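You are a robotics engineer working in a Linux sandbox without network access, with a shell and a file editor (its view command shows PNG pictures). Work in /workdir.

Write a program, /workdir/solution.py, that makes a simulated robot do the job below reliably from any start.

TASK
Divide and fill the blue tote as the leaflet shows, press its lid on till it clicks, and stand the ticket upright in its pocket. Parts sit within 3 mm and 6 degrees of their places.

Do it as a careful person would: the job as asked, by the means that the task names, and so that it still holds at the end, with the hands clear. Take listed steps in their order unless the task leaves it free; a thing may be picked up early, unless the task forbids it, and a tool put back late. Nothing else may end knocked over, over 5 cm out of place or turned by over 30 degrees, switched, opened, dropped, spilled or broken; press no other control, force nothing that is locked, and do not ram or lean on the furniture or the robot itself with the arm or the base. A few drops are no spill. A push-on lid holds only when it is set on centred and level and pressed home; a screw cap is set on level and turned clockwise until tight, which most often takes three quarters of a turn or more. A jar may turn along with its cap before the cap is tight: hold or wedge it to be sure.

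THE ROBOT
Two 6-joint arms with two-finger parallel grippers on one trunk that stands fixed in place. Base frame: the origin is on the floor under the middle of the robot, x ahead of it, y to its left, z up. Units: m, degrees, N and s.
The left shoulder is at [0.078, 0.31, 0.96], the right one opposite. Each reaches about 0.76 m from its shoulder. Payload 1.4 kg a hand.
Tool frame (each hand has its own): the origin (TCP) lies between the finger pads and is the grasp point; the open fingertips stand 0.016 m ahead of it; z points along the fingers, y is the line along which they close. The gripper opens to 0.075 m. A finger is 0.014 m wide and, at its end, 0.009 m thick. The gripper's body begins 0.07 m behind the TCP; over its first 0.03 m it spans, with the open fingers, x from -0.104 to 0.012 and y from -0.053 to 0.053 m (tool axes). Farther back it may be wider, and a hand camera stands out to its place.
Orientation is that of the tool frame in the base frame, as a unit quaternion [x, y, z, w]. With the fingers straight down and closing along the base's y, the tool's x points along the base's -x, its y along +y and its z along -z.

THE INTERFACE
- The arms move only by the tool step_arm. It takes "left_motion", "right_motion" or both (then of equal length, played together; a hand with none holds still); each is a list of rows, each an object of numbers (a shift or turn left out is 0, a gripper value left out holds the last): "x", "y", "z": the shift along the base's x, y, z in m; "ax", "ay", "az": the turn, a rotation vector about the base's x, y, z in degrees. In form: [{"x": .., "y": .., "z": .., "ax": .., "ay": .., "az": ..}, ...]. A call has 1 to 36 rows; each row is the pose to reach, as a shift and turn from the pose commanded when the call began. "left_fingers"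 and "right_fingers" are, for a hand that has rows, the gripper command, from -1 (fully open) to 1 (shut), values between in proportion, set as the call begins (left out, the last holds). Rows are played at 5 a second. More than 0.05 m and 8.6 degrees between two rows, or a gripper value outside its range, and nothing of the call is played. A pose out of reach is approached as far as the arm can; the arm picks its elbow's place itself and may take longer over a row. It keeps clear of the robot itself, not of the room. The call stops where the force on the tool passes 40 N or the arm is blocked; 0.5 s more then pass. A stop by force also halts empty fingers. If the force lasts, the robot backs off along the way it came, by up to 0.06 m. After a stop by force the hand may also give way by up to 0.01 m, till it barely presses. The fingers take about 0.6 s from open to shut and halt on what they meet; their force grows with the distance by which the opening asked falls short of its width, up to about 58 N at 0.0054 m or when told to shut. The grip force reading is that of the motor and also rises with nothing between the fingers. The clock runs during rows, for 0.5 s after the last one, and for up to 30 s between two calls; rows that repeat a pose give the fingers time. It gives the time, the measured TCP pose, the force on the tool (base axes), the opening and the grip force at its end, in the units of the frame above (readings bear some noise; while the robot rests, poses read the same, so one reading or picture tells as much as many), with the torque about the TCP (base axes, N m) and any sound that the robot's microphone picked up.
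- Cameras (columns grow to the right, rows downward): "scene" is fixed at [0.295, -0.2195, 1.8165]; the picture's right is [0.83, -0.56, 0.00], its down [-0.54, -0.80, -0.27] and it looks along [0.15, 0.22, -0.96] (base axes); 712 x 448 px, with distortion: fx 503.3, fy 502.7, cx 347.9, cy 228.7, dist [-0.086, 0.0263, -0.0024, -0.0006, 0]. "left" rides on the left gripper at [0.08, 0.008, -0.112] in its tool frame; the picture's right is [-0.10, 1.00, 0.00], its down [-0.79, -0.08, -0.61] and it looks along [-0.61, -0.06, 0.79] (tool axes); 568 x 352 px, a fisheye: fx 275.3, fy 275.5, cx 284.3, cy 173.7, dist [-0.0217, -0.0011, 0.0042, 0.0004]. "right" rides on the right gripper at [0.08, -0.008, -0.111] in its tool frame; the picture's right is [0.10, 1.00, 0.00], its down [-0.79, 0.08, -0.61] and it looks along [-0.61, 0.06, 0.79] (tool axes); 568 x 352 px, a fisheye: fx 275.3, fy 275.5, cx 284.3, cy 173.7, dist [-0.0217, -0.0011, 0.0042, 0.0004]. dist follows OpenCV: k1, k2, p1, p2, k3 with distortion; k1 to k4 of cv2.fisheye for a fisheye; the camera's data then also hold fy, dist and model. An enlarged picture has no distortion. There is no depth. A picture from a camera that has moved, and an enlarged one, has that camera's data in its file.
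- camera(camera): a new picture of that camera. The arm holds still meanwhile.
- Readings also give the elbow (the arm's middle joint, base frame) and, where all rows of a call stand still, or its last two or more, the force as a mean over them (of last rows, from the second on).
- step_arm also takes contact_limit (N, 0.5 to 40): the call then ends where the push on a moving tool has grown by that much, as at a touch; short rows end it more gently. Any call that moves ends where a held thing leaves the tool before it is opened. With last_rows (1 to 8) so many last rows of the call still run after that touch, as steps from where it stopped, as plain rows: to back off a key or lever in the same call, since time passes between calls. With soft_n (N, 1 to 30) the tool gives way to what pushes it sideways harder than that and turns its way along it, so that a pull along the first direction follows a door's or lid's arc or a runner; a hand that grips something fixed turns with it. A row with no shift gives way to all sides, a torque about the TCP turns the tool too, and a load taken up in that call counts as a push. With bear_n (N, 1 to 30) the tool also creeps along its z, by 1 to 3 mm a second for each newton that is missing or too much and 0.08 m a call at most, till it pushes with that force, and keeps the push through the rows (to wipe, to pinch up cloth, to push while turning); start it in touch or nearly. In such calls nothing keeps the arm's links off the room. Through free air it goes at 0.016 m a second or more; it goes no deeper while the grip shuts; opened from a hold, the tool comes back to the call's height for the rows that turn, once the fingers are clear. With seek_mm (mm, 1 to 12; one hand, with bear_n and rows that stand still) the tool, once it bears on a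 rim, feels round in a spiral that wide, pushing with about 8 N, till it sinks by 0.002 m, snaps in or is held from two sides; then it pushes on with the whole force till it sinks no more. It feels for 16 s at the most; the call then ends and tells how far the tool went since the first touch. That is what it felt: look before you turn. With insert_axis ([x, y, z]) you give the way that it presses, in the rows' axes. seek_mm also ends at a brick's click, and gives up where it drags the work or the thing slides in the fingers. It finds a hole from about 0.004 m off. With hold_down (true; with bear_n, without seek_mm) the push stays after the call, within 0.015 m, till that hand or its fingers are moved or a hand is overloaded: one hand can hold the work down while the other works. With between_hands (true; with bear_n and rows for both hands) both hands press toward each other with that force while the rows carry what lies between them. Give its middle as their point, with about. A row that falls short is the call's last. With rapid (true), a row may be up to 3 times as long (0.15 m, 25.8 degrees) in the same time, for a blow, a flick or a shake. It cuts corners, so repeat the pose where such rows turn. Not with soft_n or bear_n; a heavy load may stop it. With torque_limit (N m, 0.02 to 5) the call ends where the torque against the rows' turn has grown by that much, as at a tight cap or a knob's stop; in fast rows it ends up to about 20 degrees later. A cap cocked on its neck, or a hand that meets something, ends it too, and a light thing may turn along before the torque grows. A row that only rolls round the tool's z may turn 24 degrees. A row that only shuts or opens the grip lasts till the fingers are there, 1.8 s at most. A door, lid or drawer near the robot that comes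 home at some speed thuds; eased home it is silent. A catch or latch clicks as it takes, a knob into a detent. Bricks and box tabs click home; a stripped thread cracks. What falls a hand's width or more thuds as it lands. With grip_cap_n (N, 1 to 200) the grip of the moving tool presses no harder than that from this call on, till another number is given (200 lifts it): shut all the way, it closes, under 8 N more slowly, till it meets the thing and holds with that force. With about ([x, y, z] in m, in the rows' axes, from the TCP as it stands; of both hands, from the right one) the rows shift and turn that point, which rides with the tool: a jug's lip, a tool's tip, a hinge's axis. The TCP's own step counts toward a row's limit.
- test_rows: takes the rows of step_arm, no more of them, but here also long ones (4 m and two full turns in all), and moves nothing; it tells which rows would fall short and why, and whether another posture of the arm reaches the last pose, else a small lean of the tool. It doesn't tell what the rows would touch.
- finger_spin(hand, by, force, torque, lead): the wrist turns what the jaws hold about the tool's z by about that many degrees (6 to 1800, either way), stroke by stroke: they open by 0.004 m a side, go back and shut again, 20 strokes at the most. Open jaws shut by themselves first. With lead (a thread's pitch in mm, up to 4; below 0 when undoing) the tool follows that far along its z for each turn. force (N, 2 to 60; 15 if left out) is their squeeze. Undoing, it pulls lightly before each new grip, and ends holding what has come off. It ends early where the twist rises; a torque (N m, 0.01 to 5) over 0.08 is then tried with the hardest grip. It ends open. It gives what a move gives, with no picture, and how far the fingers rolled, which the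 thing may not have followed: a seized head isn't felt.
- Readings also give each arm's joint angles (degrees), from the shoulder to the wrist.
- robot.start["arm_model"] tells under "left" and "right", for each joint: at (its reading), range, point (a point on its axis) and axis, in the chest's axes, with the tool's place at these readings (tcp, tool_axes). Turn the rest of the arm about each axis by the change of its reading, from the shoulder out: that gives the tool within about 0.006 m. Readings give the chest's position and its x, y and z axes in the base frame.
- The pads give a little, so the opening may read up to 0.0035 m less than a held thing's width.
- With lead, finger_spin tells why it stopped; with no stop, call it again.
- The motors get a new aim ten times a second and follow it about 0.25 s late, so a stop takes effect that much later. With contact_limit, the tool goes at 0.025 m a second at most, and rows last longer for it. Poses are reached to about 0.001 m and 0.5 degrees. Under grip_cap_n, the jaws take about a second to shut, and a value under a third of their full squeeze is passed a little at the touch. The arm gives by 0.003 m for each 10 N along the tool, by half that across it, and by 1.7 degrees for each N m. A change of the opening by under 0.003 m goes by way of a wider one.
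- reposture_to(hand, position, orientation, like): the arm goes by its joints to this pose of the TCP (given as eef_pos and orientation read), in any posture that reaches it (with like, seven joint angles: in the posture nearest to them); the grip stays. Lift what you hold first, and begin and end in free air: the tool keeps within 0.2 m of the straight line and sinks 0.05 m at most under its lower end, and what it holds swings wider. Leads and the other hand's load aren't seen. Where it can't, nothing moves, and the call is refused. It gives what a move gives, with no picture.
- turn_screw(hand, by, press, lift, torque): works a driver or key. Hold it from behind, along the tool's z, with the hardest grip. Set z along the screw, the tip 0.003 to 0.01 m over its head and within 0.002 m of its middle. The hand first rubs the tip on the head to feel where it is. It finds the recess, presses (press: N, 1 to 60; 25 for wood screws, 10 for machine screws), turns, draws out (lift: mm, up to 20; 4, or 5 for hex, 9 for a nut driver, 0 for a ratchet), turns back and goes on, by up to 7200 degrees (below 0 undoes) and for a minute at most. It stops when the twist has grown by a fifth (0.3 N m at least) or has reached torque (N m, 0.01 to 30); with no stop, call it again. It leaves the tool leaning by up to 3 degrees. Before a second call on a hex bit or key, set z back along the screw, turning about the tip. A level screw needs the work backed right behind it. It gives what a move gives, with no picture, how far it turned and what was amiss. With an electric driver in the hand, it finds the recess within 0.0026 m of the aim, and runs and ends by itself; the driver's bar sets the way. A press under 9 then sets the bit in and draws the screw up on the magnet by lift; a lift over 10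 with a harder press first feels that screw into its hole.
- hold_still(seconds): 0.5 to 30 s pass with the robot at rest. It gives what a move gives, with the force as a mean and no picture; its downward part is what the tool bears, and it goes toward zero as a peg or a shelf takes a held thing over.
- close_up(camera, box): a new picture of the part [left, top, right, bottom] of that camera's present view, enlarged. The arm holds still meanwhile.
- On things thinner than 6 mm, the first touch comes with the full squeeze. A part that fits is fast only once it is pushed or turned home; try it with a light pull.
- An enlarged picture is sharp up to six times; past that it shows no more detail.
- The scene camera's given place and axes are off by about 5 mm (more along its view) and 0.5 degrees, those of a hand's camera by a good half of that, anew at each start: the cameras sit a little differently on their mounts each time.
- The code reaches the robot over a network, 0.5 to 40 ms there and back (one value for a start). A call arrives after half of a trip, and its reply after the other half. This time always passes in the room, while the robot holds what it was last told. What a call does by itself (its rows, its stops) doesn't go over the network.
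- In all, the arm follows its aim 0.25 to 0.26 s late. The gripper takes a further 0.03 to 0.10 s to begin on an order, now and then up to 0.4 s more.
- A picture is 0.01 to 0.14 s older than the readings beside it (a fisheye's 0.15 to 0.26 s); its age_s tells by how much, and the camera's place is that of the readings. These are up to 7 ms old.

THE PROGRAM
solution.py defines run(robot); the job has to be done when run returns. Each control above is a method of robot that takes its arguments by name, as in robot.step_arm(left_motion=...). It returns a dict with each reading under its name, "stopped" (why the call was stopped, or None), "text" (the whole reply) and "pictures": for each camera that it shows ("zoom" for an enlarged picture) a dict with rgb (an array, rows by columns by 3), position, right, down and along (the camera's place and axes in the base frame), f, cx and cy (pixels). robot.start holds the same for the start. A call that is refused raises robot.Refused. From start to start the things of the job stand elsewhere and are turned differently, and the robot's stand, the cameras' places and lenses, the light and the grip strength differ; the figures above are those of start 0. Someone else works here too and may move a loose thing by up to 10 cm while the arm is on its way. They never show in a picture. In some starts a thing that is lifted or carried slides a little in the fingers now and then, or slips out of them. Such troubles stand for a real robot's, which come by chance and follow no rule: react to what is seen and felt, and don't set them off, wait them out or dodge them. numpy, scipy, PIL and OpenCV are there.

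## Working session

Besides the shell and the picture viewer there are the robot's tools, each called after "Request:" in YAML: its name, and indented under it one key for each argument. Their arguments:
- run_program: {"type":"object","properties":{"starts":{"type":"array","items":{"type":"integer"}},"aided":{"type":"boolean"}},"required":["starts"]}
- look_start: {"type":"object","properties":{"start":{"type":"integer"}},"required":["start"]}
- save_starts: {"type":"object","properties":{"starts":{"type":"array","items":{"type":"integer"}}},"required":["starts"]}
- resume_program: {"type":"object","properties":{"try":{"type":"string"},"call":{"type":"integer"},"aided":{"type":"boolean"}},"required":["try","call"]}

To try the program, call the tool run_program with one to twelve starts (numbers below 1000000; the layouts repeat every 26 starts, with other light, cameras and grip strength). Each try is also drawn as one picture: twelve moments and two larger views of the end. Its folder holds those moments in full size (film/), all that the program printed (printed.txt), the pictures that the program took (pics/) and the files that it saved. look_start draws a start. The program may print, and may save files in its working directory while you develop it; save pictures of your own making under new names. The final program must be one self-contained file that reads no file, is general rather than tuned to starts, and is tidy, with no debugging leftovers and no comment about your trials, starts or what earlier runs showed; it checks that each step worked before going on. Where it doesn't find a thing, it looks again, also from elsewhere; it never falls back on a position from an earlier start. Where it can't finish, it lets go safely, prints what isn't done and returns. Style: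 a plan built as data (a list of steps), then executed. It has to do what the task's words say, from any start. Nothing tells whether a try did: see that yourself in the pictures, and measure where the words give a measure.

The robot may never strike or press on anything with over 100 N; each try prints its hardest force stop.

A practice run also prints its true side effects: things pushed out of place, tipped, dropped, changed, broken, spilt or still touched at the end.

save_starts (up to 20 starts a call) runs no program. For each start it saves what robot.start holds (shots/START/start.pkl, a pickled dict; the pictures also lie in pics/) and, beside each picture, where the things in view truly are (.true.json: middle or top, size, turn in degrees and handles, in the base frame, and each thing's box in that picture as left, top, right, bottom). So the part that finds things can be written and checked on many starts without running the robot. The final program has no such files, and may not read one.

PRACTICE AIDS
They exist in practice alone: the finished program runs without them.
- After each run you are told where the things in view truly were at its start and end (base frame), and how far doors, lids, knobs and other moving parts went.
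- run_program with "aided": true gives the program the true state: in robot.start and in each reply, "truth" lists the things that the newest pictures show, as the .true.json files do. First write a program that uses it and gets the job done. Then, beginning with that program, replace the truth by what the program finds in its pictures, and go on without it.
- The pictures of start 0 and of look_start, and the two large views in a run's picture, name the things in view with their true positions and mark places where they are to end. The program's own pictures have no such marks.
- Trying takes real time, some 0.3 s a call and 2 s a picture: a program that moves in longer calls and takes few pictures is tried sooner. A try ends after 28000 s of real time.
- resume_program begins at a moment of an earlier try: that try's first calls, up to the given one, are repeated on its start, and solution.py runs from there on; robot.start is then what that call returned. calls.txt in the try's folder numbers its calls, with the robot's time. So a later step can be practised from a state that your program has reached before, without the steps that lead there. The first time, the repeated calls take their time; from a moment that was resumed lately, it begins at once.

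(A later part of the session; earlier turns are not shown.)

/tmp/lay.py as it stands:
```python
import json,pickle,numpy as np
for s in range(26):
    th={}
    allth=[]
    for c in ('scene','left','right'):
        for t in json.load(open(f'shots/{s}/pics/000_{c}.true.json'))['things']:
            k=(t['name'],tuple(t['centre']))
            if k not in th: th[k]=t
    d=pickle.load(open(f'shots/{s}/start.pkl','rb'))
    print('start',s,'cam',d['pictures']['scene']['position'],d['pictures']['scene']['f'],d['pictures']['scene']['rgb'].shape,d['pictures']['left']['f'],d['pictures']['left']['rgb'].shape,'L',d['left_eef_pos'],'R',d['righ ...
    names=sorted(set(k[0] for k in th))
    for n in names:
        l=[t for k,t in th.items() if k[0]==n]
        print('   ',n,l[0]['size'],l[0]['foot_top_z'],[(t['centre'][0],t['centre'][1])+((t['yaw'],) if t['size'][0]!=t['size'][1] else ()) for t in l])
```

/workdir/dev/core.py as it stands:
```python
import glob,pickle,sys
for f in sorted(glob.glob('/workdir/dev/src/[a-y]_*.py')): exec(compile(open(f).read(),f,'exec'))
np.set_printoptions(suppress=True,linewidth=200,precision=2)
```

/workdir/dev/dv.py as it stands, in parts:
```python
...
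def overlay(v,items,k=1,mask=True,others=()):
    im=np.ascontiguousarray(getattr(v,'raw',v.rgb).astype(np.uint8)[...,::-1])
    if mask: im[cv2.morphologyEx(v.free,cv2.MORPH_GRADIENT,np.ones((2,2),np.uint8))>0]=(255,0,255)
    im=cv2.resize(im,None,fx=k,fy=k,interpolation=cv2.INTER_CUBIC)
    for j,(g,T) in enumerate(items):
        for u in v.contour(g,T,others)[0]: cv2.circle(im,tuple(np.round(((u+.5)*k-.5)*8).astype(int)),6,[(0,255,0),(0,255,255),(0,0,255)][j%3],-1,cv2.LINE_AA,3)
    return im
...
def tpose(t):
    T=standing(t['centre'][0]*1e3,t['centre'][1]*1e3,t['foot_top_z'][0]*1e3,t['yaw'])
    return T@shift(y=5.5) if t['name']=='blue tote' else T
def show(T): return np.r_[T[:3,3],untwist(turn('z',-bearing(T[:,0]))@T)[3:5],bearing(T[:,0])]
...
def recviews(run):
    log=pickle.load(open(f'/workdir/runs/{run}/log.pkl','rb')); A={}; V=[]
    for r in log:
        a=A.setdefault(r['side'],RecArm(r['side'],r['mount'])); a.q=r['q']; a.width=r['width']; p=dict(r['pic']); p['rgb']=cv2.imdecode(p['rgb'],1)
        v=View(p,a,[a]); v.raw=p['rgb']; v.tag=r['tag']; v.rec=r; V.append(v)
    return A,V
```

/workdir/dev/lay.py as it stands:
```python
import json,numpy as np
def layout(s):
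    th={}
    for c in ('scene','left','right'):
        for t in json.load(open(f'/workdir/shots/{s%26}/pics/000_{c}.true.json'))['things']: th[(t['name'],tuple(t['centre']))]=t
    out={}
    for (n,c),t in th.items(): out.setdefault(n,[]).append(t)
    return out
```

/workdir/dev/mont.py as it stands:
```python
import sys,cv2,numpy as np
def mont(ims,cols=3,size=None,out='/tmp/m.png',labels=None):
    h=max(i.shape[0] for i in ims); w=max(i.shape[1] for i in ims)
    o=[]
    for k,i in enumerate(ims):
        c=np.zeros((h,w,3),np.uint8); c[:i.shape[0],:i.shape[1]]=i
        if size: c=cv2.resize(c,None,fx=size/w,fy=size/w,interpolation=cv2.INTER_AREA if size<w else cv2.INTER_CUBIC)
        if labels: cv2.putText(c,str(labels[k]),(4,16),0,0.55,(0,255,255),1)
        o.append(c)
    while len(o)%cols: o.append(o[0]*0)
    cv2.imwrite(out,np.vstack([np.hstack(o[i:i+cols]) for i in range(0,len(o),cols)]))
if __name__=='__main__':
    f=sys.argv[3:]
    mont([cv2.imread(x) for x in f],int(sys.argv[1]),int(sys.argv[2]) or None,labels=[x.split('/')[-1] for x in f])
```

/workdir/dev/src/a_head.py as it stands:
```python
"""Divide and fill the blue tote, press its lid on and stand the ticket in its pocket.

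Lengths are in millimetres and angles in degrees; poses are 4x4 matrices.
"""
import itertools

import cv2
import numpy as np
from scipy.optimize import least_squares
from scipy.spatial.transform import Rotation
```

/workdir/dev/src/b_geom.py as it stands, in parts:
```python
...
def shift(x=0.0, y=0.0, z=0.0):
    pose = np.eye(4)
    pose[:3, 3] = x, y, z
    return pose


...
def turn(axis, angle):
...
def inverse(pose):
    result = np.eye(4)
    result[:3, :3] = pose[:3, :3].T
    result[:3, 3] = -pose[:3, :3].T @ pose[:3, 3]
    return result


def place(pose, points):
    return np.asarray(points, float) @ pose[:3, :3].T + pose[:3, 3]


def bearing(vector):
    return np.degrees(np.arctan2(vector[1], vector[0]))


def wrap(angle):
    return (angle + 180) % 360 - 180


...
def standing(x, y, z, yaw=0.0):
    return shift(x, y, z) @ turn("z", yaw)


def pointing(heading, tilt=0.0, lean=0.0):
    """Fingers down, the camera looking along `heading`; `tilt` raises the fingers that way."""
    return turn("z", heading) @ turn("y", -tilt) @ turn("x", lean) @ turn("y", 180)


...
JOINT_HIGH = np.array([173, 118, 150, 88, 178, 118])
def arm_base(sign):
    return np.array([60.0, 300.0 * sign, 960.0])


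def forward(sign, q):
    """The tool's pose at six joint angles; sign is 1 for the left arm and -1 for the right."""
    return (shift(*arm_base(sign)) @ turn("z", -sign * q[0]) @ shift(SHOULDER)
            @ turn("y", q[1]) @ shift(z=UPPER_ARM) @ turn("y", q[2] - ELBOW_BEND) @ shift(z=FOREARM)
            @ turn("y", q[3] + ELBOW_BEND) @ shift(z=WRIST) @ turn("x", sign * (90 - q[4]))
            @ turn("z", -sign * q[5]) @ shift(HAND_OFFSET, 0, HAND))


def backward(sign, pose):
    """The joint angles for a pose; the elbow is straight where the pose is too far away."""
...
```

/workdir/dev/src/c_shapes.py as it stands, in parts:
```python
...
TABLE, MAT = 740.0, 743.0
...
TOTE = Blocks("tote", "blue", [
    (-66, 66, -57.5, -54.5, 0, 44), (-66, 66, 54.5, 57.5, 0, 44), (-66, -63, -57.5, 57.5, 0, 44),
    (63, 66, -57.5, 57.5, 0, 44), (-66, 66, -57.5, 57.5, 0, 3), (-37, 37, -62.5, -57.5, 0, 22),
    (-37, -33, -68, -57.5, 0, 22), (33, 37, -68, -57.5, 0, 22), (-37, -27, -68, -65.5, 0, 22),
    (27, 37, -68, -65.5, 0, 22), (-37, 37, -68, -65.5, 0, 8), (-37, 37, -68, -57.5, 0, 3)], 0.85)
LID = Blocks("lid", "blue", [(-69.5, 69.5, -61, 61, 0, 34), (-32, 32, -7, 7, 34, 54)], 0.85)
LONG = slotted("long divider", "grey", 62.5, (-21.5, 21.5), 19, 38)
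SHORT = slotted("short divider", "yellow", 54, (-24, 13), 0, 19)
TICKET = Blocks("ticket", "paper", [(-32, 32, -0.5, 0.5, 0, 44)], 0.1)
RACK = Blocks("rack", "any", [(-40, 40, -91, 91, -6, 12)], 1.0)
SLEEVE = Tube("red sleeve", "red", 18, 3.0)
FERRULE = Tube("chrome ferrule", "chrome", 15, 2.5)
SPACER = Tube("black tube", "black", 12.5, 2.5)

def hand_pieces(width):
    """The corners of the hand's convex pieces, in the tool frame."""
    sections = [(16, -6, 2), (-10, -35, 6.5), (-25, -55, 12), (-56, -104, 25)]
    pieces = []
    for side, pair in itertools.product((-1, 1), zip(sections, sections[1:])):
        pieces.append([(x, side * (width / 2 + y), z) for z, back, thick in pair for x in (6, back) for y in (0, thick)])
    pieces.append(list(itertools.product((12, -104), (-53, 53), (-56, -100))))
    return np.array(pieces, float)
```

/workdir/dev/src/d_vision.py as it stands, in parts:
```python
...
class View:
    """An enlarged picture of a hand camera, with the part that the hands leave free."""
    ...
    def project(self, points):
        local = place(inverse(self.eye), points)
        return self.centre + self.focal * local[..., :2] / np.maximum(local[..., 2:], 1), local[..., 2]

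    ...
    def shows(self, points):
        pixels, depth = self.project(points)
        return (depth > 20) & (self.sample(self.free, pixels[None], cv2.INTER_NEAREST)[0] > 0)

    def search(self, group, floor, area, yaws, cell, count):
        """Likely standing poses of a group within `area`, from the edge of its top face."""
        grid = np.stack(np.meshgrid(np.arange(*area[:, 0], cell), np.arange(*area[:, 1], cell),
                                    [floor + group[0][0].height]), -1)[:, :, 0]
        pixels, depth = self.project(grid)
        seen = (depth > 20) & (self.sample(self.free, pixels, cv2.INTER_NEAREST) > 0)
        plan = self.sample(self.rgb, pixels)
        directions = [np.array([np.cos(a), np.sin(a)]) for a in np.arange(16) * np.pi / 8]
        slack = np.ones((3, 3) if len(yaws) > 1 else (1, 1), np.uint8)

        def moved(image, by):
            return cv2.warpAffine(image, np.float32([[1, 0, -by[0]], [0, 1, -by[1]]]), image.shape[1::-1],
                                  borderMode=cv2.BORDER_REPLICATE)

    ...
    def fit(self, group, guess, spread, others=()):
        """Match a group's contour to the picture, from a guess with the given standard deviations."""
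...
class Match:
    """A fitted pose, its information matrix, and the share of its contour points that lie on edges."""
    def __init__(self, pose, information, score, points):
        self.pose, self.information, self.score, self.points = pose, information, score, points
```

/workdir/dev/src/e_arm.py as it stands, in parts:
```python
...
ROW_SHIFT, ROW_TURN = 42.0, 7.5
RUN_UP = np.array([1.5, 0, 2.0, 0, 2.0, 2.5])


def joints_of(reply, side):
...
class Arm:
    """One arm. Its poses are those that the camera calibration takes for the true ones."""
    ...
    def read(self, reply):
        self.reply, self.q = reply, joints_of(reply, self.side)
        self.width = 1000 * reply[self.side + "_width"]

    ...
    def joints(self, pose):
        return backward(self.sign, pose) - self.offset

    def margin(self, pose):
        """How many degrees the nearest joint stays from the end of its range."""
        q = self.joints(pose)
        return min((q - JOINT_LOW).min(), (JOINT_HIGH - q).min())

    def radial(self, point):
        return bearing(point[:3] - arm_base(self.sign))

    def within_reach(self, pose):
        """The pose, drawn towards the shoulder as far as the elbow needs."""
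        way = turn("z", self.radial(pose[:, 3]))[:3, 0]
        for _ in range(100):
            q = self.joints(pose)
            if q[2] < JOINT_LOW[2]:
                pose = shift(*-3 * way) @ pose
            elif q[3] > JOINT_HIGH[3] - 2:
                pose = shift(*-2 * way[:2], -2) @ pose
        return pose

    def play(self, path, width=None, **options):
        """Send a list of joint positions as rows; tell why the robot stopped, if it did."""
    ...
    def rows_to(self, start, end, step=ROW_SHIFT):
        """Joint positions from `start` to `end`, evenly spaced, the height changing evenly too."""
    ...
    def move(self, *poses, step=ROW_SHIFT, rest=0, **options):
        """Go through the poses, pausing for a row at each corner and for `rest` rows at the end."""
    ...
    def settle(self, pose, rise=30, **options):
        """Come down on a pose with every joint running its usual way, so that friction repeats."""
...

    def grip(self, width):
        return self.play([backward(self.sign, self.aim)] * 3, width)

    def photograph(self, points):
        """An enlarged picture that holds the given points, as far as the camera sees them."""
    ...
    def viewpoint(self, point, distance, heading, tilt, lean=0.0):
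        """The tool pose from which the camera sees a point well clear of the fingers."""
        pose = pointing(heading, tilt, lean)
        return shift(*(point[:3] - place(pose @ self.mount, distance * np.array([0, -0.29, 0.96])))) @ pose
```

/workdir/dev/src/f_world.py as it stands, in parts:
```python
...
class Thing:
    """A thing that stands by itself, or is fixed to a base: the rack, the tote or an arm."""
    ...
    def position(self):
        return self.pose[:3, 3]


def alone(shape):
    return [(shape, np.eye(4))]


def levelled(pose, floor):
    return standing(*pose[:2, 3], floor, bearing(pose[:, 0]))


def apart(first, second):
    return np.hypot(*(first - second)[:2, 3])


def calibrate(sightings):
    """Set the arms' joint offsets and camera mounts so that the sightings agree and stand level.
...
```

View /tmp/m.png

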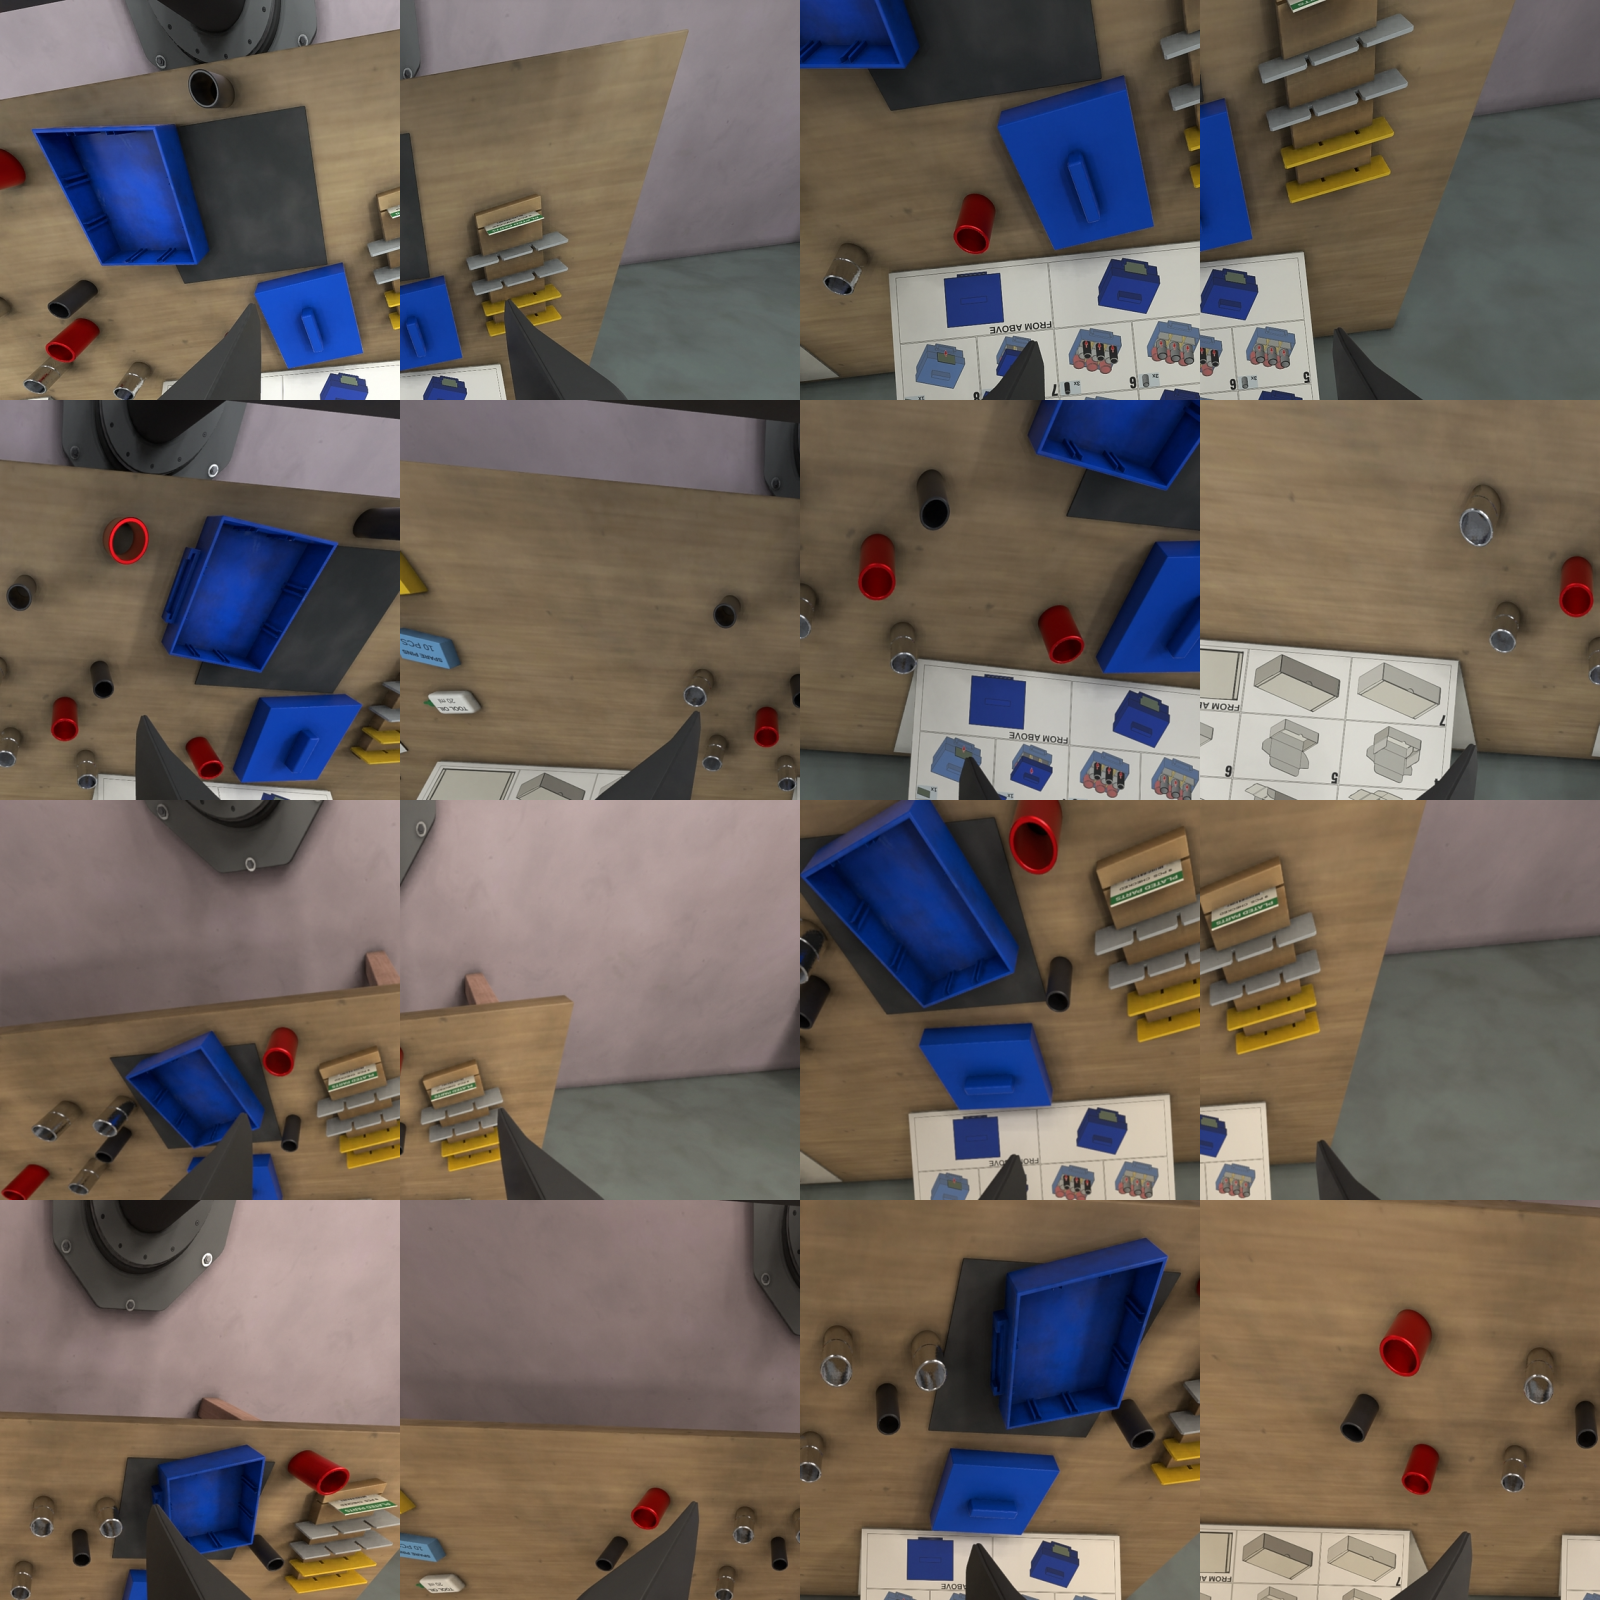

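```bash
cd /workdir/dev; cat > t15.py <<'E'
from dv import *
for s in range(26):
    L=layout(s); T=tpose(L['blue tote'][0]); b=arm_base(1); br=arm_base(-1)
    rad=lambda p,b=b:(np.hypot(*(p[:2]-b[:2])),bearing(p[:2]-b[:2]))
    r,a=rad(T[:3,3]); r2,a2=rad(T[:3,3],br)
    o='%2d tote rL%3.0f rho%5.0f rR%3.0f rho%5.0f |'%(s,r,wrap(bearing(T[:,0])-a),r2,wrap(bearing(T[:,0])-a2))
    P=[tpose(t) for n in('batch ticket','long divider','short divider') for t in L[n]]; P.sort(key=lambda p:rad(p[:3,3])[0])
    for p in(P[0],P[3],P[4]): r,a=rad(p[:3,3]); o+=' r%3.0f roll%5.0f'%(r,wrap(bearing(p[:,0])-a))
    l=tpose(L['tote lid'][0]); o+=' | lid L%3.0f/%4.0f R%3.0f/%4.0f'%(rad(l[:3,3])[0],wrap(bearing(l[:,0])-rad(l[:3,3])[1]),rad(l[:3,3],br)[0],wrap(bearing(l[:,0])-rad(l[:3,3],br)[1]))
    tu=[tpose(t)[:3,3] for n in('anodised grip sleeve','grooved chrome ferrule','blacked spacer tube') for t in L[n]]
    o+=' | tubes '+' '.join('%3.0f'%v for v in sorted(min(rad(p)[0],rad(p,br)[0]) for p in tu)[-3:])+' gap %3.0f'%min(np.hypot(*(p-T[:3,3])[:2]) for p in tu)
    print(o)
E
python3 t15.py
```

```text
 0 tote rL490 rho   53 rR495 rho  -22 | r389 roll  -63 r493 roll  -69 r529 roll  -70 | lid L669/ -64 R661/-118 | tubes 501 531 542 gap 135
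 1 tote rL306 rho   14 rR572 rho  -66 | r284 roll -145 r361 roll -130 r391 roll -126 | lid L449/ 145 R395/  54 | tubes 546 553 584 gap 175
 2 tote rL389 rho   34 rR483 rho  -53 | r260 roll  -88 r373 roll  -89 r411 roll  -89 | lid L549/-150 R590/ 147 | tubes 385 417 555 gap 168
 3 tote rL414 rho  -54 rR473 rho -139 | r300 roll  -64 r406 roll  -71 r442 roll  -72 | lid L559/ -59 R593/-122 | tubes 485 498 541 gap 121
 4 tote rL396 rho  149 rR579 rho   76 | r322 roll -119 r426 roll -112 r461 roll -110 | lid L580/ -61 R690/-116 | tubes 546 584 594 gap 183
 5 tote rL405 rho  -67 rR577 rho -140 | r338 roll -120 r440 roll -113 r476 roll -111 | lid L564/ -83 R676/-140 | tubes 487 568 587 gap 117
 6 tote rL396 rho  127 rR491 rho   43 | r281 roll  -90 r395 roll  -90 r433 roll  -90 | lid L574/ -69 R661/-126 | tubes 472 552 615 gap 160
 7 tote rL356 rho  -15 rR429 rho -114 | r248 roll  -82 r361 roll  -84 r399 roll  -85 | lid L486/ -75 R605/-140 | tubes 486 503 504 gap 186
 8 tote rL301 rho  -44 rR553 rho -128 | r194 roll  -86 r308 roll  -88 r346 roll  -88 | lid L469/ -80 R634/-143 | tubes 501 518 548 gap 234
 9 tote rL386 rho   79 rR607 rho    8 | r384 roll -101 r496 roll  -98 r534 roll  -98 | lid L576/ -73 R675/-130 | tubes 499 531 538 gap 172
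10 tote rL472 rho  -64 rR575 rho -133 | r435 roll -114 r542 roll -109 r578 roll -108 | lid L604/  95 R728/  42 | tubes 576 632 710 gap 131
11 tote rL307 rho  -52 rR520 rho -141 | r251 roll  -96 r365 roll  -94 r402 roll  -94 | lid L452/ -72 R663/-133 | tubes 469 507 523 gap 181
12 tote rL356 rho -132 rR510 rho  142 | r361 roll -143 r438 roll -131 r467 roll -128 | lid L512/ -70 R657/-130 | tubes 481 542 555 gap 116
13 tote rL391 rho   46 rR379 rho  -56 | r286 roll  -81 r399 roll  -84 r437 roll  -84 | lid L454/  25 R629/ -40 | tubes 461 518 534 gap 142
14 tote rL434 rho  134 rR424 rho   45 | r281 roll  -74 r392 roll  -79 r430 roll  -80 | lid L575/ -57 R564/-121 | tubes 503 509 600 gap 157
15 tote rL394 rho   56 rR424 rho  -38 | r315 roll -110 r424 roll -105 r460 roll -103 | lid L506/ -59 R551/-128 | tubes 380 423 511 gap 158
16 tote rL374 rho   96 rR484 rho    8 | r228 roll  -89 r342 roll  -89 r380 roll  -89 | lid L527/  18 R655/ -42 | tubes 531 552 566 gap 213
17 tote rL433 rho -146 rR482 rho  133 | r371 roll  -46 r459 roll  -56 r491 roll  -58 | lid L599/ -69 R636/-127 | tubes 471 541 575 gap 159
18 tote rL370 rho  -60 rR539 rho -141 | r351 roll -105 r461 roll -101 r499 roll -100 | lid L520/ -75 R668/-134 | tubes 483 557 585 gap 141
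19 tote rL454 rho  168 rR412 rho   80 | r356 roll -109 r465 roll -105 r502 roll -104 | lid L534/ -69 R616/-131 | tubes 505 568 570 gap 137
20 tote rL345 rho  147 rR515 rho   61 | r281 roll -106 r391 roll -101 r428 roll -100 | lid L510/ -73 R656/-133 | tubes 427 505 520 gap 170
21 tote rL418 rho  -49 rR581 rho -121 | r333 roll  -68 r441 roll  -74 r478 roll  -75 | lid L564/ -71 R685/-127 | tubes 523 528 549 gap 148
22 tote rL441 rho   87 rR634 rho   22 | r378 roll  -89 r492 roll  -89 r530 roll  -89 | lid L611/ -73 R756/-124 | tubes 619 624 659 gap 196
23 tote rL449 rho  -77 rR644 rho -141 | r471 roll -136 r557 roll -127 r587 roll -125 | lid L609/ -83 R789/-132 | tubes 600 613 676 gap 144
24 tote rL344 rho   36 rR598 rho  -38 | r375 roll  -89 r489 roll  -89 r526 roll  -89 | lid L511/ -75 R704/-132 | tubes 474 521 556 gap 157
25 tote rL420 rho  103 rR558 rho   29 | r438 roll  -54 r533 roll  -61 r567 roll  -63 | lid L583/ -67 R689/-123 | tubes 456 504 577 gap 168
```

```bash
cd /workdir/dev; df -h . | tail -1; sed -n 1,60p x5.py | head -70; grep -n "stopped\|Stopped" ../runs/0*/printed.txt | head -5; head -12 ../runs/013_start1/calls.txt | cut -c1-200; ls ../runs/013_start1/pics | head -8
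```

```text
/dev/vda        252G  2.2G   79G   3% /
def main(x,robot):
    T={t['name']:t for t in robot.start['truth']}
    c=np.array(T['blue tote']['centre']); h='left'; yaw=T['blue tote']['yaw']
    def say(t,r): print(t,r['time'],r[h+'_eef_pos'],r[h+'_width'],r[h+'_grip_force'],r[h+'_ft_force'],r['stopped'],[k for k in r if 'sound' in k or 'heard' in k])
    def shot(): x.call('close_up',camera=h,box=[130,0,438,260])
    x.go('right',[0.28,-0.35,1.0],toolR(0),astep=5)
    a=np.radians(yaw); c=c+0.0055*np.array([-np.sin(a),np.cos(a),0])
    def wall(yaw,z): a=np.radians(yaw); return np.array([c[0]+0.056*-np.sin(a),c[1]+0.056*np.cos(a),z])
    x.go(h,wall(yaw,0.88),toolR(yaw),astep=5,left_fingers=0)
    say('down',x.go(h,wall(yaw,0.785),toolR(yaw),step=0.02))
    say('shut',x.go(h,wall(yaw,0.785),toolR(yaw),hold=4,left_fingers=1)); shot()
    say('lift',x.go(h,wall(yaw,0.815),toolR(yaw),step=0.01)); shot()
    for y in np.linspace(yaw,-92,4)[1:]: r=x.go(h,wall(y,0.815),toolR(y),astep=4)
    say('turned',r); shot()
    c=c+[-0.03,0.045,0]
    x.go(h,wall(y,0.815),toolR(y),step=0.01)
    r=x.go(h,wall(y,0.77),toolR(y),step=0.005,contact_limit=6); say('set',r); print(r['text'][:300])
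    x.cmd[h]=(np.array(r[h+'_eef_pos']),toolR(y))
    say('open',x.go(h,x.cmd[h][0],toolR(y),hold=3,left_fingers=0))
    say('up',x.go(h,wall(y,0.9),toolR(y))); print(x.cmd[h][0])
    d=[t for t in robot.start['truth'] if t['name']=='long divider'][0]; p=np.array(d['centre']); y=d['yaw']
    x.go(h,[p[0],p[1],0.88],toolR(y)); shot()
    say('down',x.go(h,[p[0],p[1],0.785],toolR(y),step=0.02)); shot()
    say('shut',x.go(h,[p[0],p[1],0.785],toolR(y),hold=4,left_fingers=1)); shot()
    say('lift',x.go(h,[p[0],p[1],0.87],toolR(y),step=0.01)); shot()
    x.call('close_up',camera=h,box=[230,0,340,150])
    x.go('right',[0.36,-0.02,0.93],toolR(70,35),astep=5)
    x.go(h,[0.42,0.17,0.88],toolR(0),astep=5); shot(); x.call('close_up',camera='right',box=[184,50,384,250])
../runs/003_start0/printed.txt:1:dict_keys(['stopped', 'text', 'time', 'left_eef_pos', 'left_orientation', 'left_ft_force', 'left_ft_torque', 'left_width', 'left_grip_force', 'left_joint angles', 'left_elbow', 'right_eef_pos', 'right_orientation', 'right_ft_force', 'right_ft_torque', 'right_width', 'right_grip_force', 'right_joint angles', 'right_elbow', 'chest position', 'chest axes', 'truth', 'pictures', 'arm_model'])
../runs/010_start2/printed.txt:5:set 17.9 [0.4013, 0.1065, 0.7921] 0.0021 54.2 [-0.7, -0.8, 1.1] stopped in row 9 (left hand): the force on the tool changed by as much as was asked; the commanded pose now lies on the row's line, as far along as the tool got []
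1 1.6 s step_arm
2 3.9 s step_arm
3 4.0 s close_up
4 4.2 s close_up
5 5.8 s step_arm
6 5.8 s close_up
7 5.8 s close_up
8 5.9 s close_up
9 6.1 s close_up
10 7.7 s step_arm
11 7.7 s close_up
12 7.8 s close_up
000_left.json
000_left.png
000_right.json
000_right.png
000_scene.json
000_scene.png
003_zoom.json
003_zoom.png
```

```bash
cd /workdir/dev; python3 - <<'E'
import re
def sub(f,a,b):
    s=open('src/'+f).read(); assert s.count(a)==1,(f,a,s.count(a)); open('src/'+f,'w').write(s.replace(a,b))
sub('c_shapes.py','''def hand_pieces(width):
    """The corners of the hand's convex pieces, in the tool frame."""
    sections = [(16, -6, 2), (-10, -35, 6.5), (-25, -55, 12), (-56, -104, 25)]
    pieces = []
    for side, pair in itertools.product((-1, 1), zip(sections, sections[1:])):
        pieces.append([(x, side * (width / 2 + y), z) for z, back, thick in pair for x in (6, back) for y in (0, thick)])
    pieces.append(list(itertools.product((12, -104), (-53, 53), (-56, -100))))
    return np.array(pieces, float)
''','''def hand_pieces(width, tip=0):
    """The corners of the hand's convex pieces in the tool frame, with fingers at least `tip` thick."""
    sections = [(16, -6, 2), (-10, -35, 6.5), (-25, -55, 12), (-62, -104, 25)]
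    pieces = []
    for side, pair in itertools.product((-1, 1), zip(sections, sections[1:])):
        pieces.append([(x, side * (width / 2 + y), z) for z, back, thick in pair
                       for x in (6, back) for y in (0, max(thick, tip))])
    pieces.append([(x, y, z) for z in (-62, -100) for x in (12, -104) for y in (-53, 53)])
    return np.array(pieces, float)


@functools.cache
def hand_points(width):
    """Points all over the hand and its camera, in the tool frame."""
    camera = [(x, y, z) for z in (-92, -140) for x in (55, 108) for y in (-30, 30)]
    ramps = [np.linspace([1, 0], [0, 1], count) for count in (6, 7, 3)]
    weights = np.einsum("ai,bj,ck->abcijk", *ramps).reshape(-1, 8)
    return np.vstack([weights @ piece for piece in list(hand_pieces(width, 9)) + [camera]])
''')
sub('a_head.py','import itertools\n','import functools\nimport itertools\n')
sub('d_vision.py','''        grid = np.stack(np.meshgrid(np.arange(*area[:, 0], cell), np.arange(*area[:, 1], cell),
                                    [floor + group[0][0].height]), -1)[:, :, 0]
        pixels, depth = self.project(grid)
''','''        def lattice(low, high, step):
            return np.stack(np.meshgrid(*map(np.arange, low, high, (step, step)), floor + group[0][0].height), -1)[:, :, 0]

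        rough = lattice(*area, 15).reshape(-1, 3)
        rough = rough[self.shows(rough), :2]
        if len(rough) < 4:
            return []
        grid = lattice(rough.min(0) - 15, rough.max(0) + 15, cell)
        pixels, depth = self.project(grid)
''')
sub('e_arm.py','''RUN_UP = np.array([1.5, 0, 2.0, 0, 2.0, 2.5])
''','''RUN_UP = np.array([1.5, 0, 2.0, 0, 2.0, 2.5])
SLACK = np.array([0, 1.1, 1.1, 0.9, 0, 0])
''')
sub('e_arm.py','''            elif q[3] > JOINT_HIGH[3] - 2:
                pose = shift(*-2 * way[:2], -2) @ pose
''','''            elif q[3] > JOINT_HIGH[3] - 2:
                pose = shift(*-2 * way[:2], -2) @ pose
            else:
                break
''')
sub('e_arm.py','''    def grip(self, width):
''','''    def lift(self, height, **options):
        """Rise straight up: the joints first take up their slack, so that they all start together."""
        start = self.joints(self.target)
        self.target = self.within_reach(shift(z=height) @ self.target)
        low = self.joints(self.within_reach(shift(z=min(height, 25)) @ forward(self.sign, start + self.offset)))
        slack = SLACK * np.clip((low - start) / 0.5, -1, 1) * [1, 1, 0, 1, 1, 1]
        path = [start] + self.rows_to(start, low, 9) + self.rows_to(low, self.joints(self.target), 25)
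        return self.play([backward(self.sign, self.aim)] + [q + slack for q in path + path[-1:]], **options)

    def grip(self, width):
''')
E
cat > src/g_scene.py <<'E'
AREA = np.array([[180.0, -520.0], [860.0, 580.0]])
ROUGH, NEAR, CLOSE = (5, 5, 10, 2.5, 2.5, 3), (6, 6, 4, 1, 1, 3), (2, 2, 2, 0.7, 0.7, 1)
RACK_FLOOR = TABLE + 6
RACKED = [(SHORT, 38), (SHORT, 76), (LONG, -38), (LONG, 0), (TICKET, -76)]
TUBES = SLEEVE, FERRULE, SPACER


class Trouble(Exception):
    """A step didn't go as it should."""


def around(point, size, height=30):
    return point[:3] + np.array(list(itertools.product((-size, size), (-size, size), (0, height))))


class Scene:
    """The two arms and what they have seen of the things on the table."""

    def __init__(self, robot):
        self.left, self.right = self.arms = Arm(robot, "left"), Arm(robot, "right")
        self.tote = self.lid = self.rack = None
        self.things = []

    def view(self, arm, points):
        return View(arm.photograph(points), arm, self.arms)

    def group(self, thing):
        """The shapes by which a thing is found, the one that gives the top face first."""
        if thing is self.rack:
            return [(part.shape, part.local) for part in self.things if part.base is thing]
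        return alone(thing.shape)

    def others(self, thing):
        return [(other.shape, other.pose) for other in self.things
                if other is not thing and not (thing is self.rack and other.base is thing)]

    def park(self, arm):
        parked = shift(280, 380 * arm.sign, 1010) @ pointing(0)
        if apart(arm.target, parked) > 1:
            arm.move(arm.within_reach(shift(z=max(0, 930 - arm.target[2, 3])) @ arm.target), parked)

    def call(self, arm):
        """Make room for an arm."""
        self.park(self.right if arm is self.left else self.left)

    def sweep(self, arm, sideways=200):
        """Pictures of an arm's half of the table from above."""
        views = []
        self.call(arm)
        for x, z, tilt, near, far in (240, 1125, 2, 230, 520), (270, 1190, 22, 430, 800):
            pose = pointing(0, tilt)
            pose = shift(*np.array([x, sideways * arm.sign, z]) - (pose @ arm.mount)[:3, 3]) @ pose
            arm.settle(arm.within_reach(pose), rise=5)
            for sides in (-80, 260), (170, 520):
                views.append(self.view(arm, list(itertools.product((near, far), np.multiply(sides, arm.sign), [770]))))
        return views

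    def circle(self, arm, point):
        """Pictures of a point from several sides."""
        views = []
        self.call(arm)
        for swing, tilt, distance in (0, 0, 290), (60, 15, 290), (0, 38, 320), (-60, 15, 290):
            pose = arm.within_reach(arm.viewpoint(point, distance, arm.radial(point) + swing, tilt))
            if arm.margin(pose) >= 0 and pose[2, 3] > 860 and np.hypot(*(pose[:3, 3] - arm_base(arm.sign))[:2]) > 170:
                arm.settle(pose, rise=15)
                views.append(self.view(arm, around(point, 95)))
        return views

    def spot(self, views, group, floor, area=AREA, others=(), spread=ROUGH):
        """Every place where the views may show a group, as (view, match), the best first."""
        shape, found = group[0][0], []
        if shape in TUBES:
            yaws, cell, count = [0], 1.5, 5
        else:
            yaws, cell, count = np.arange(0, 180 if shape in (TOTE, LID) else 360, 5), 2.5, 2
        for view in views:
            for strength, pose in view.search(group, floor, area, yaws, cell, count):
                for flip in ((0, 180) if shape is TOTE else (0,)) if strength > 0.25 else ():
                    found.append((view, view.fit(group, pose @ turn("z", flip), spread, others)))
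        return sorted((pair for pair in found if pair[1].score > 0.4), key=lambda pair: -pair[1].merit)

    def confirm(self, views, thing, floor):
        """The sightings of the tote or the lid, turned the way that most of the views favour."""
        found = self.spot(views, alone(thing.shape), floor, thing.position[:2] + [[-120], [120]], self.others(thing))
        found = [(view, match) for view, match in found
                 if match.score > 0.72 and match.points > 200 and apart(match.pose, thing.pose) < 50]
        if not found:
            raise Trouble(f"the {thing.name} isn't seen clearly")
        folds = 1 if thing.shape is TOTE else 2

        def turned(match, lead):
            return wrap(bearing(match.pose[:, 0]) - bearing(lead.pose[:, 0]))

        best = max(([(view, match) for view, match in found if abs(wrap(folds * turned(match, lead))) < 10 * folds]
                    for _, lead in found), key=lambda agreeing: sum(match.score for _, match in agreeing))
        thing.put(best[0][1].pose)
        return [(view, match.flipped() if abs(turned(match, best[0][1])) > 90 else match, thing, floor) for view, match in best]

    def note_tubes(self, views):
        """Take the standing tubes from the views, forgetting those noted before."""
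        self.things = [thing for thing in self.things if thing.shape not in TUBES or thing.base]
        bodies = self.others(None)
        found = [(match.merit + 0.1 * (shape is SLEEVE), shape, view, match) for shape in TUBES
                 for view, match in self.spot(views, alone(shape), TABLE, AREA, bodies, (3, 3, 4, 1.5, 1.5, 0.01))
                 if match.points > 110 and min(body.distance(place(inverse(pose), [match.pose[:3, 3] + [0, 0, 10]]))[0]
                                               for body, pose in bodies) > 8]
        found.sort(key=lambda entry: -entry[0])
        while found:
            same = [entry for entry in found if apart(entry[3].pose, found[0][3].pose) < 28]
            found = [entry for entry in found if entry not in same]
            shape = max(TUBES, key=lambda shape: sum(merit**3 for merit, kind, _, _ in same if kind is shape))
            if sum(thing.shape is shape for thing in self.things) < 3:
                poses = [match.pose for _, kind, _, match in same if kind is shape]
                self.things.append(Thing(shape, standing(*np.median(poses, 0)[:2, 3], TABLE)))

    def survey(self, sideways=200):
        """Find every thing, and calibrate the arms on the tote and the lid."""
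        views = self.sweep(self.left, sideways) + self.sweep(self.right, sideways)
        pairs = [(tote, lid) for (_, tote), (_, lid) in itertools.product(
            self.spot(views, alone(TOTE), MAT), self.spot(views, alone(LID), TABLE)) if apart(tote.pose, lid.pose) > 115]
        if not pairs:
            raise Trouble("the tote and its lid aren't in sight")
        tote, lid = max(pairs, key=lambda pair: pair[0].merit + pair[1].merit)
        self.tote, self.lid = self.things = [Thing(TOTE, levelled(tote.pose, MAT)), Thing(LID, levelled(lid.pose, TABLE))]
        close = self.circle(self.right, self.tote.position) + self.circle(self.left, self.tote.position)
        calibrate(self.confirm(views + close, self.tote, MAT) + self.confirm(views + close, self.lid, TABLE))
        racks = self.spot(views, [(shape, shift(y=y)) for shape, y in RACKED], RACK_FLOOR, AREA, self.others(None))
        if not racks:
            raise Trouble("the rack with the dividers isn't in sight")
        self.rack = Thing(RACK, levelled(racks[0][1].pose, RACK_FLOOR))
        self.things += [self.rack] + [Thing(shape, self.rack.pose @ shift(y=y), self.rack) for shape, y in RACKED]
        self.note_tubes(views)
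E
python3 - <<'E'
def sub(f,a,b):
    s=open('/workdir/dev/src/'+f).read(); assert s.count(a)==1,(f,a,s.count(a)); open('/workdir/dev/src/'+f,'w').write(s.replace(a,b))
sub('d_vision.py','''        self.pose, self.information, self.score, self.points = pose, information, score, points
''','''        self.pose, self.information, self.score, self.points = pose, information, score, points
        self.merit = score * points / (points + 100)

    def flipped(self):
        signs = np.array([-1, -1, 1, -1, -1, 1])
        return Match(self.pose @ turn("z", 180), self.information * np.outer(signs, signs), self.score, self.points)
''')
E
cat > t16.py <<'E'
from dv import *; import time
class S(Scene):
    def __init__(s,A,V): s.left,s.right=s.arms=A['left'],A['right']; s.V=V; s.things=[]; s.rack=None
    def sweep(s,a,_): return [v for v in s.V if v.arm is a and v.tag=='survey']
    def circle(s,a,_): return [v for v in s.V if v.arm is a and v.tag=='tote']
NM={TOTE:'blue tote',LID:'tote lid',LONG:'long divider',SHORT:'short divider',TICKET:'batch ticket',SLEEVE:'anodised grip sleeve',FERRULE:'grooved chrome ferrule',SPACER:'blacked spacer tube'}
def check(sc,L):
    P=np.array([t.position[:2] for t in sc.things if t.shape in NM]); Q=np.array([min((tpose(u) for u in L[NM[t.shape]]),key=lambda p:apart(p,t.pose))[:2,3] for t in sc.things if t.shape in NM])
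    a,b=P-P.mean(0),Q-Q.mean(0); th=np.arctan2((a[:,0]*b[:,1]-a[:,1]*b[:,0]).sum(),(a*b).sum()); e=a@np.array([[np.cos(th),np.sin(th)],[-np.sin(th),np.cos(th)]])-b
    return ' '.join('%s%.0f'%(t.name[:2],np.hypot(*d)) for t,d in zip([t for t in sc.things if t.shape in NM],e))+' yaw %.0f %.0f'%(wrap(bearing(sc.tote.pose[:,0])-L['blue tote'][0]['yaw']),wrap(bearing(sc.rack.pose[:,0])-L['batch ticket'][0]['yaw']))
if __name__=='__main__':
  for s in map(int,sys.argv[1:]):
    A,V=recviews('013_start%d'%s); L=layout(s); t0=time.time(); sc=S(A,V); sc.survey()
    print(s,len(sc.things),check(sc,L),'t %.0f'%(time.time()-t0))
E
python3 t16.py 13 23 0 5 10 1
```

```text
13 17 to2 li2 sh4 sh4 lo3 lo3 ti3 re5 re4 re2 bl3 bl4 ch3 ch3 bl2 ch4 yaw -0 0 t 24
23 17 to3 li5 sh2 sh2 lo2 lo2 ti2 re4 re2 bl2 bl4 re3 bl3 ch4 ch3 ch2 yaw 1 2 t 23
0 17 to2 li4 sh3 sh3 lo3 lo2 ti3 re3 re7 re3 ch2 bl1 ch2 ch1 bl3 bl4 yaw -2 -2 t 22
5 17 to2 li5 sh1 sh2 lo2 lo2 ti2 re2 re3 re2 bl3 ch2 bl4 ch2 bl3 ch1 yaw 1 1 t 23Traceback (most recent call last):
  File "/workdir/dev/t16.py", line 13, in <module>
    A,V=recviews('013_start%d'%s); L=layout(s); t0=time.time(); sc=S(A,V); sc.survey()
                                                                           ~~~~~~~~~^^
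  File "/workdir/dev/src/g_scene.py", line 126, in survey
    calibrate(self.confirm(views + close, self.tote, MAT) + self.confirm(views + close, self.lid, TABLE))
                                                            ~~~~~~~~~~~~^^^^^^^^^^^^^^^^^^^^^^^^^^^^^^^^
  File "/workdir/dev/src/g_scene.py", line 88, in confirm
    raise Trouble(f"the {thing.name} isn't seen clearly")
core.Trouble: the lid isn't seen clearly
```

```bash
cd /workdir/dev; cat > /tmp/a.py <<'E'
from t16 import *
s=10
A,V=recviews('013_start%d'%s); L=layout(s); sc=S(A,V); tt=tpose(L['tote lid'][0])
f=sc.spot(V,alone(LID),TABLE)
ims=[]
for v,m in f:
    if apart(m.pose,tt)<60: print(V.index(v),'%.2f'%m.score,m.points,show(m.pose)-show(tt)); ims.append(overlay(v,[(alone(LID),m.pose)]))
mont(ims[:6],3,size=400)
E
PYTHONPATH=. python3 /tmp/a.py; python3 t16.py 1
```

```text
1 17 to3 li0 sh2 sh2 lo3 lo3 ti3 re2 re2 re4 bl1 bl2 ch1 ch2 ch2 bl3 yaw 1 1 t 23Traceback (most recent call last):
  File "/tmp/a.py", line 1, in <module>
    from t16 import *
  File "/workdir/dev/t16.py", line 1, in <module>
    from dv import *; import time
    ^^^^^^^^^^^^^^^^
  File "/workdir/dev/dv.py", line 1, in <module>
    from core import *
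  File "/workdir/dev/core.py", line 2, in <module>
    for f in sorted(glob.glob('/workdir/dev/src/[a-y]_*.py')): exec(compile(open(f).read(),f,'exec'))
                                                               ~~~~^^^^^^^^^^^^^^^^^^^^^^^^^^^^^^^^^^
  File "/workdir/dev/src/a_head.py", line 8, in <module>
    import cv2
ModuleNotFoundError: No module named 'cv2'
```

View /tmp/m.png

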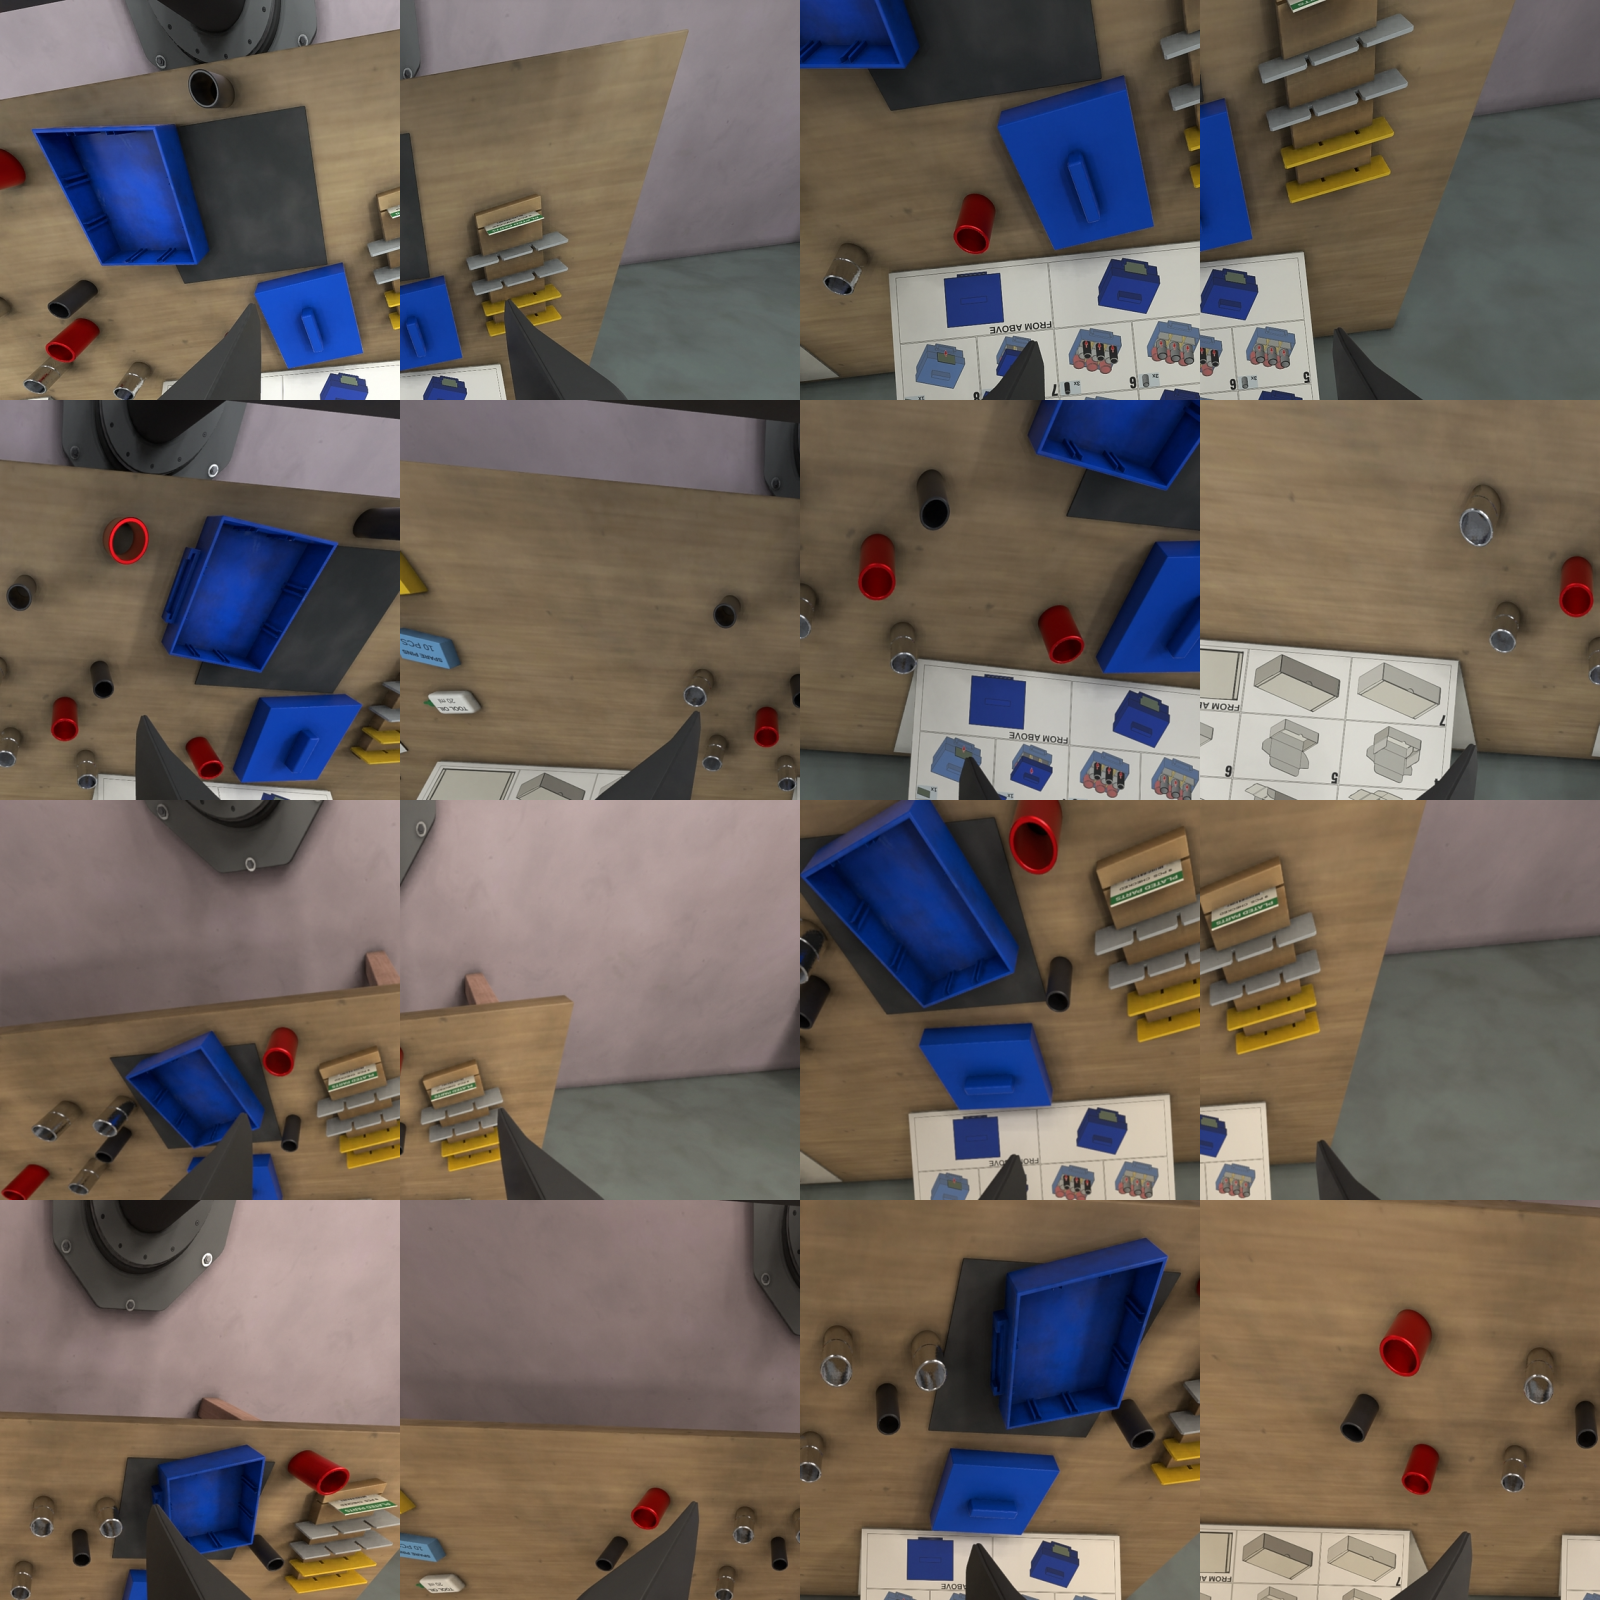

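```bash
cd /workdir/dev; cp /tmp/a.py a.py; python3 a.py
```

```text
6 0.82 345 [21.07  8.62 18.64 -0.36 -2.41 -1.54]
12 0.73 149 [-25.04   6.54  16.7   -2.21  -2.5   89.43]
6 0.51 345 [35.47 38.27  1.49 -0.78  2.31 86.55]
3 0.54 196 [-52.53  16.79   7.48   0.54   0.75  87.46]
13 0.46 296 [-43.21  -1.62   1.72   2.15   0.63  -4.84]
```

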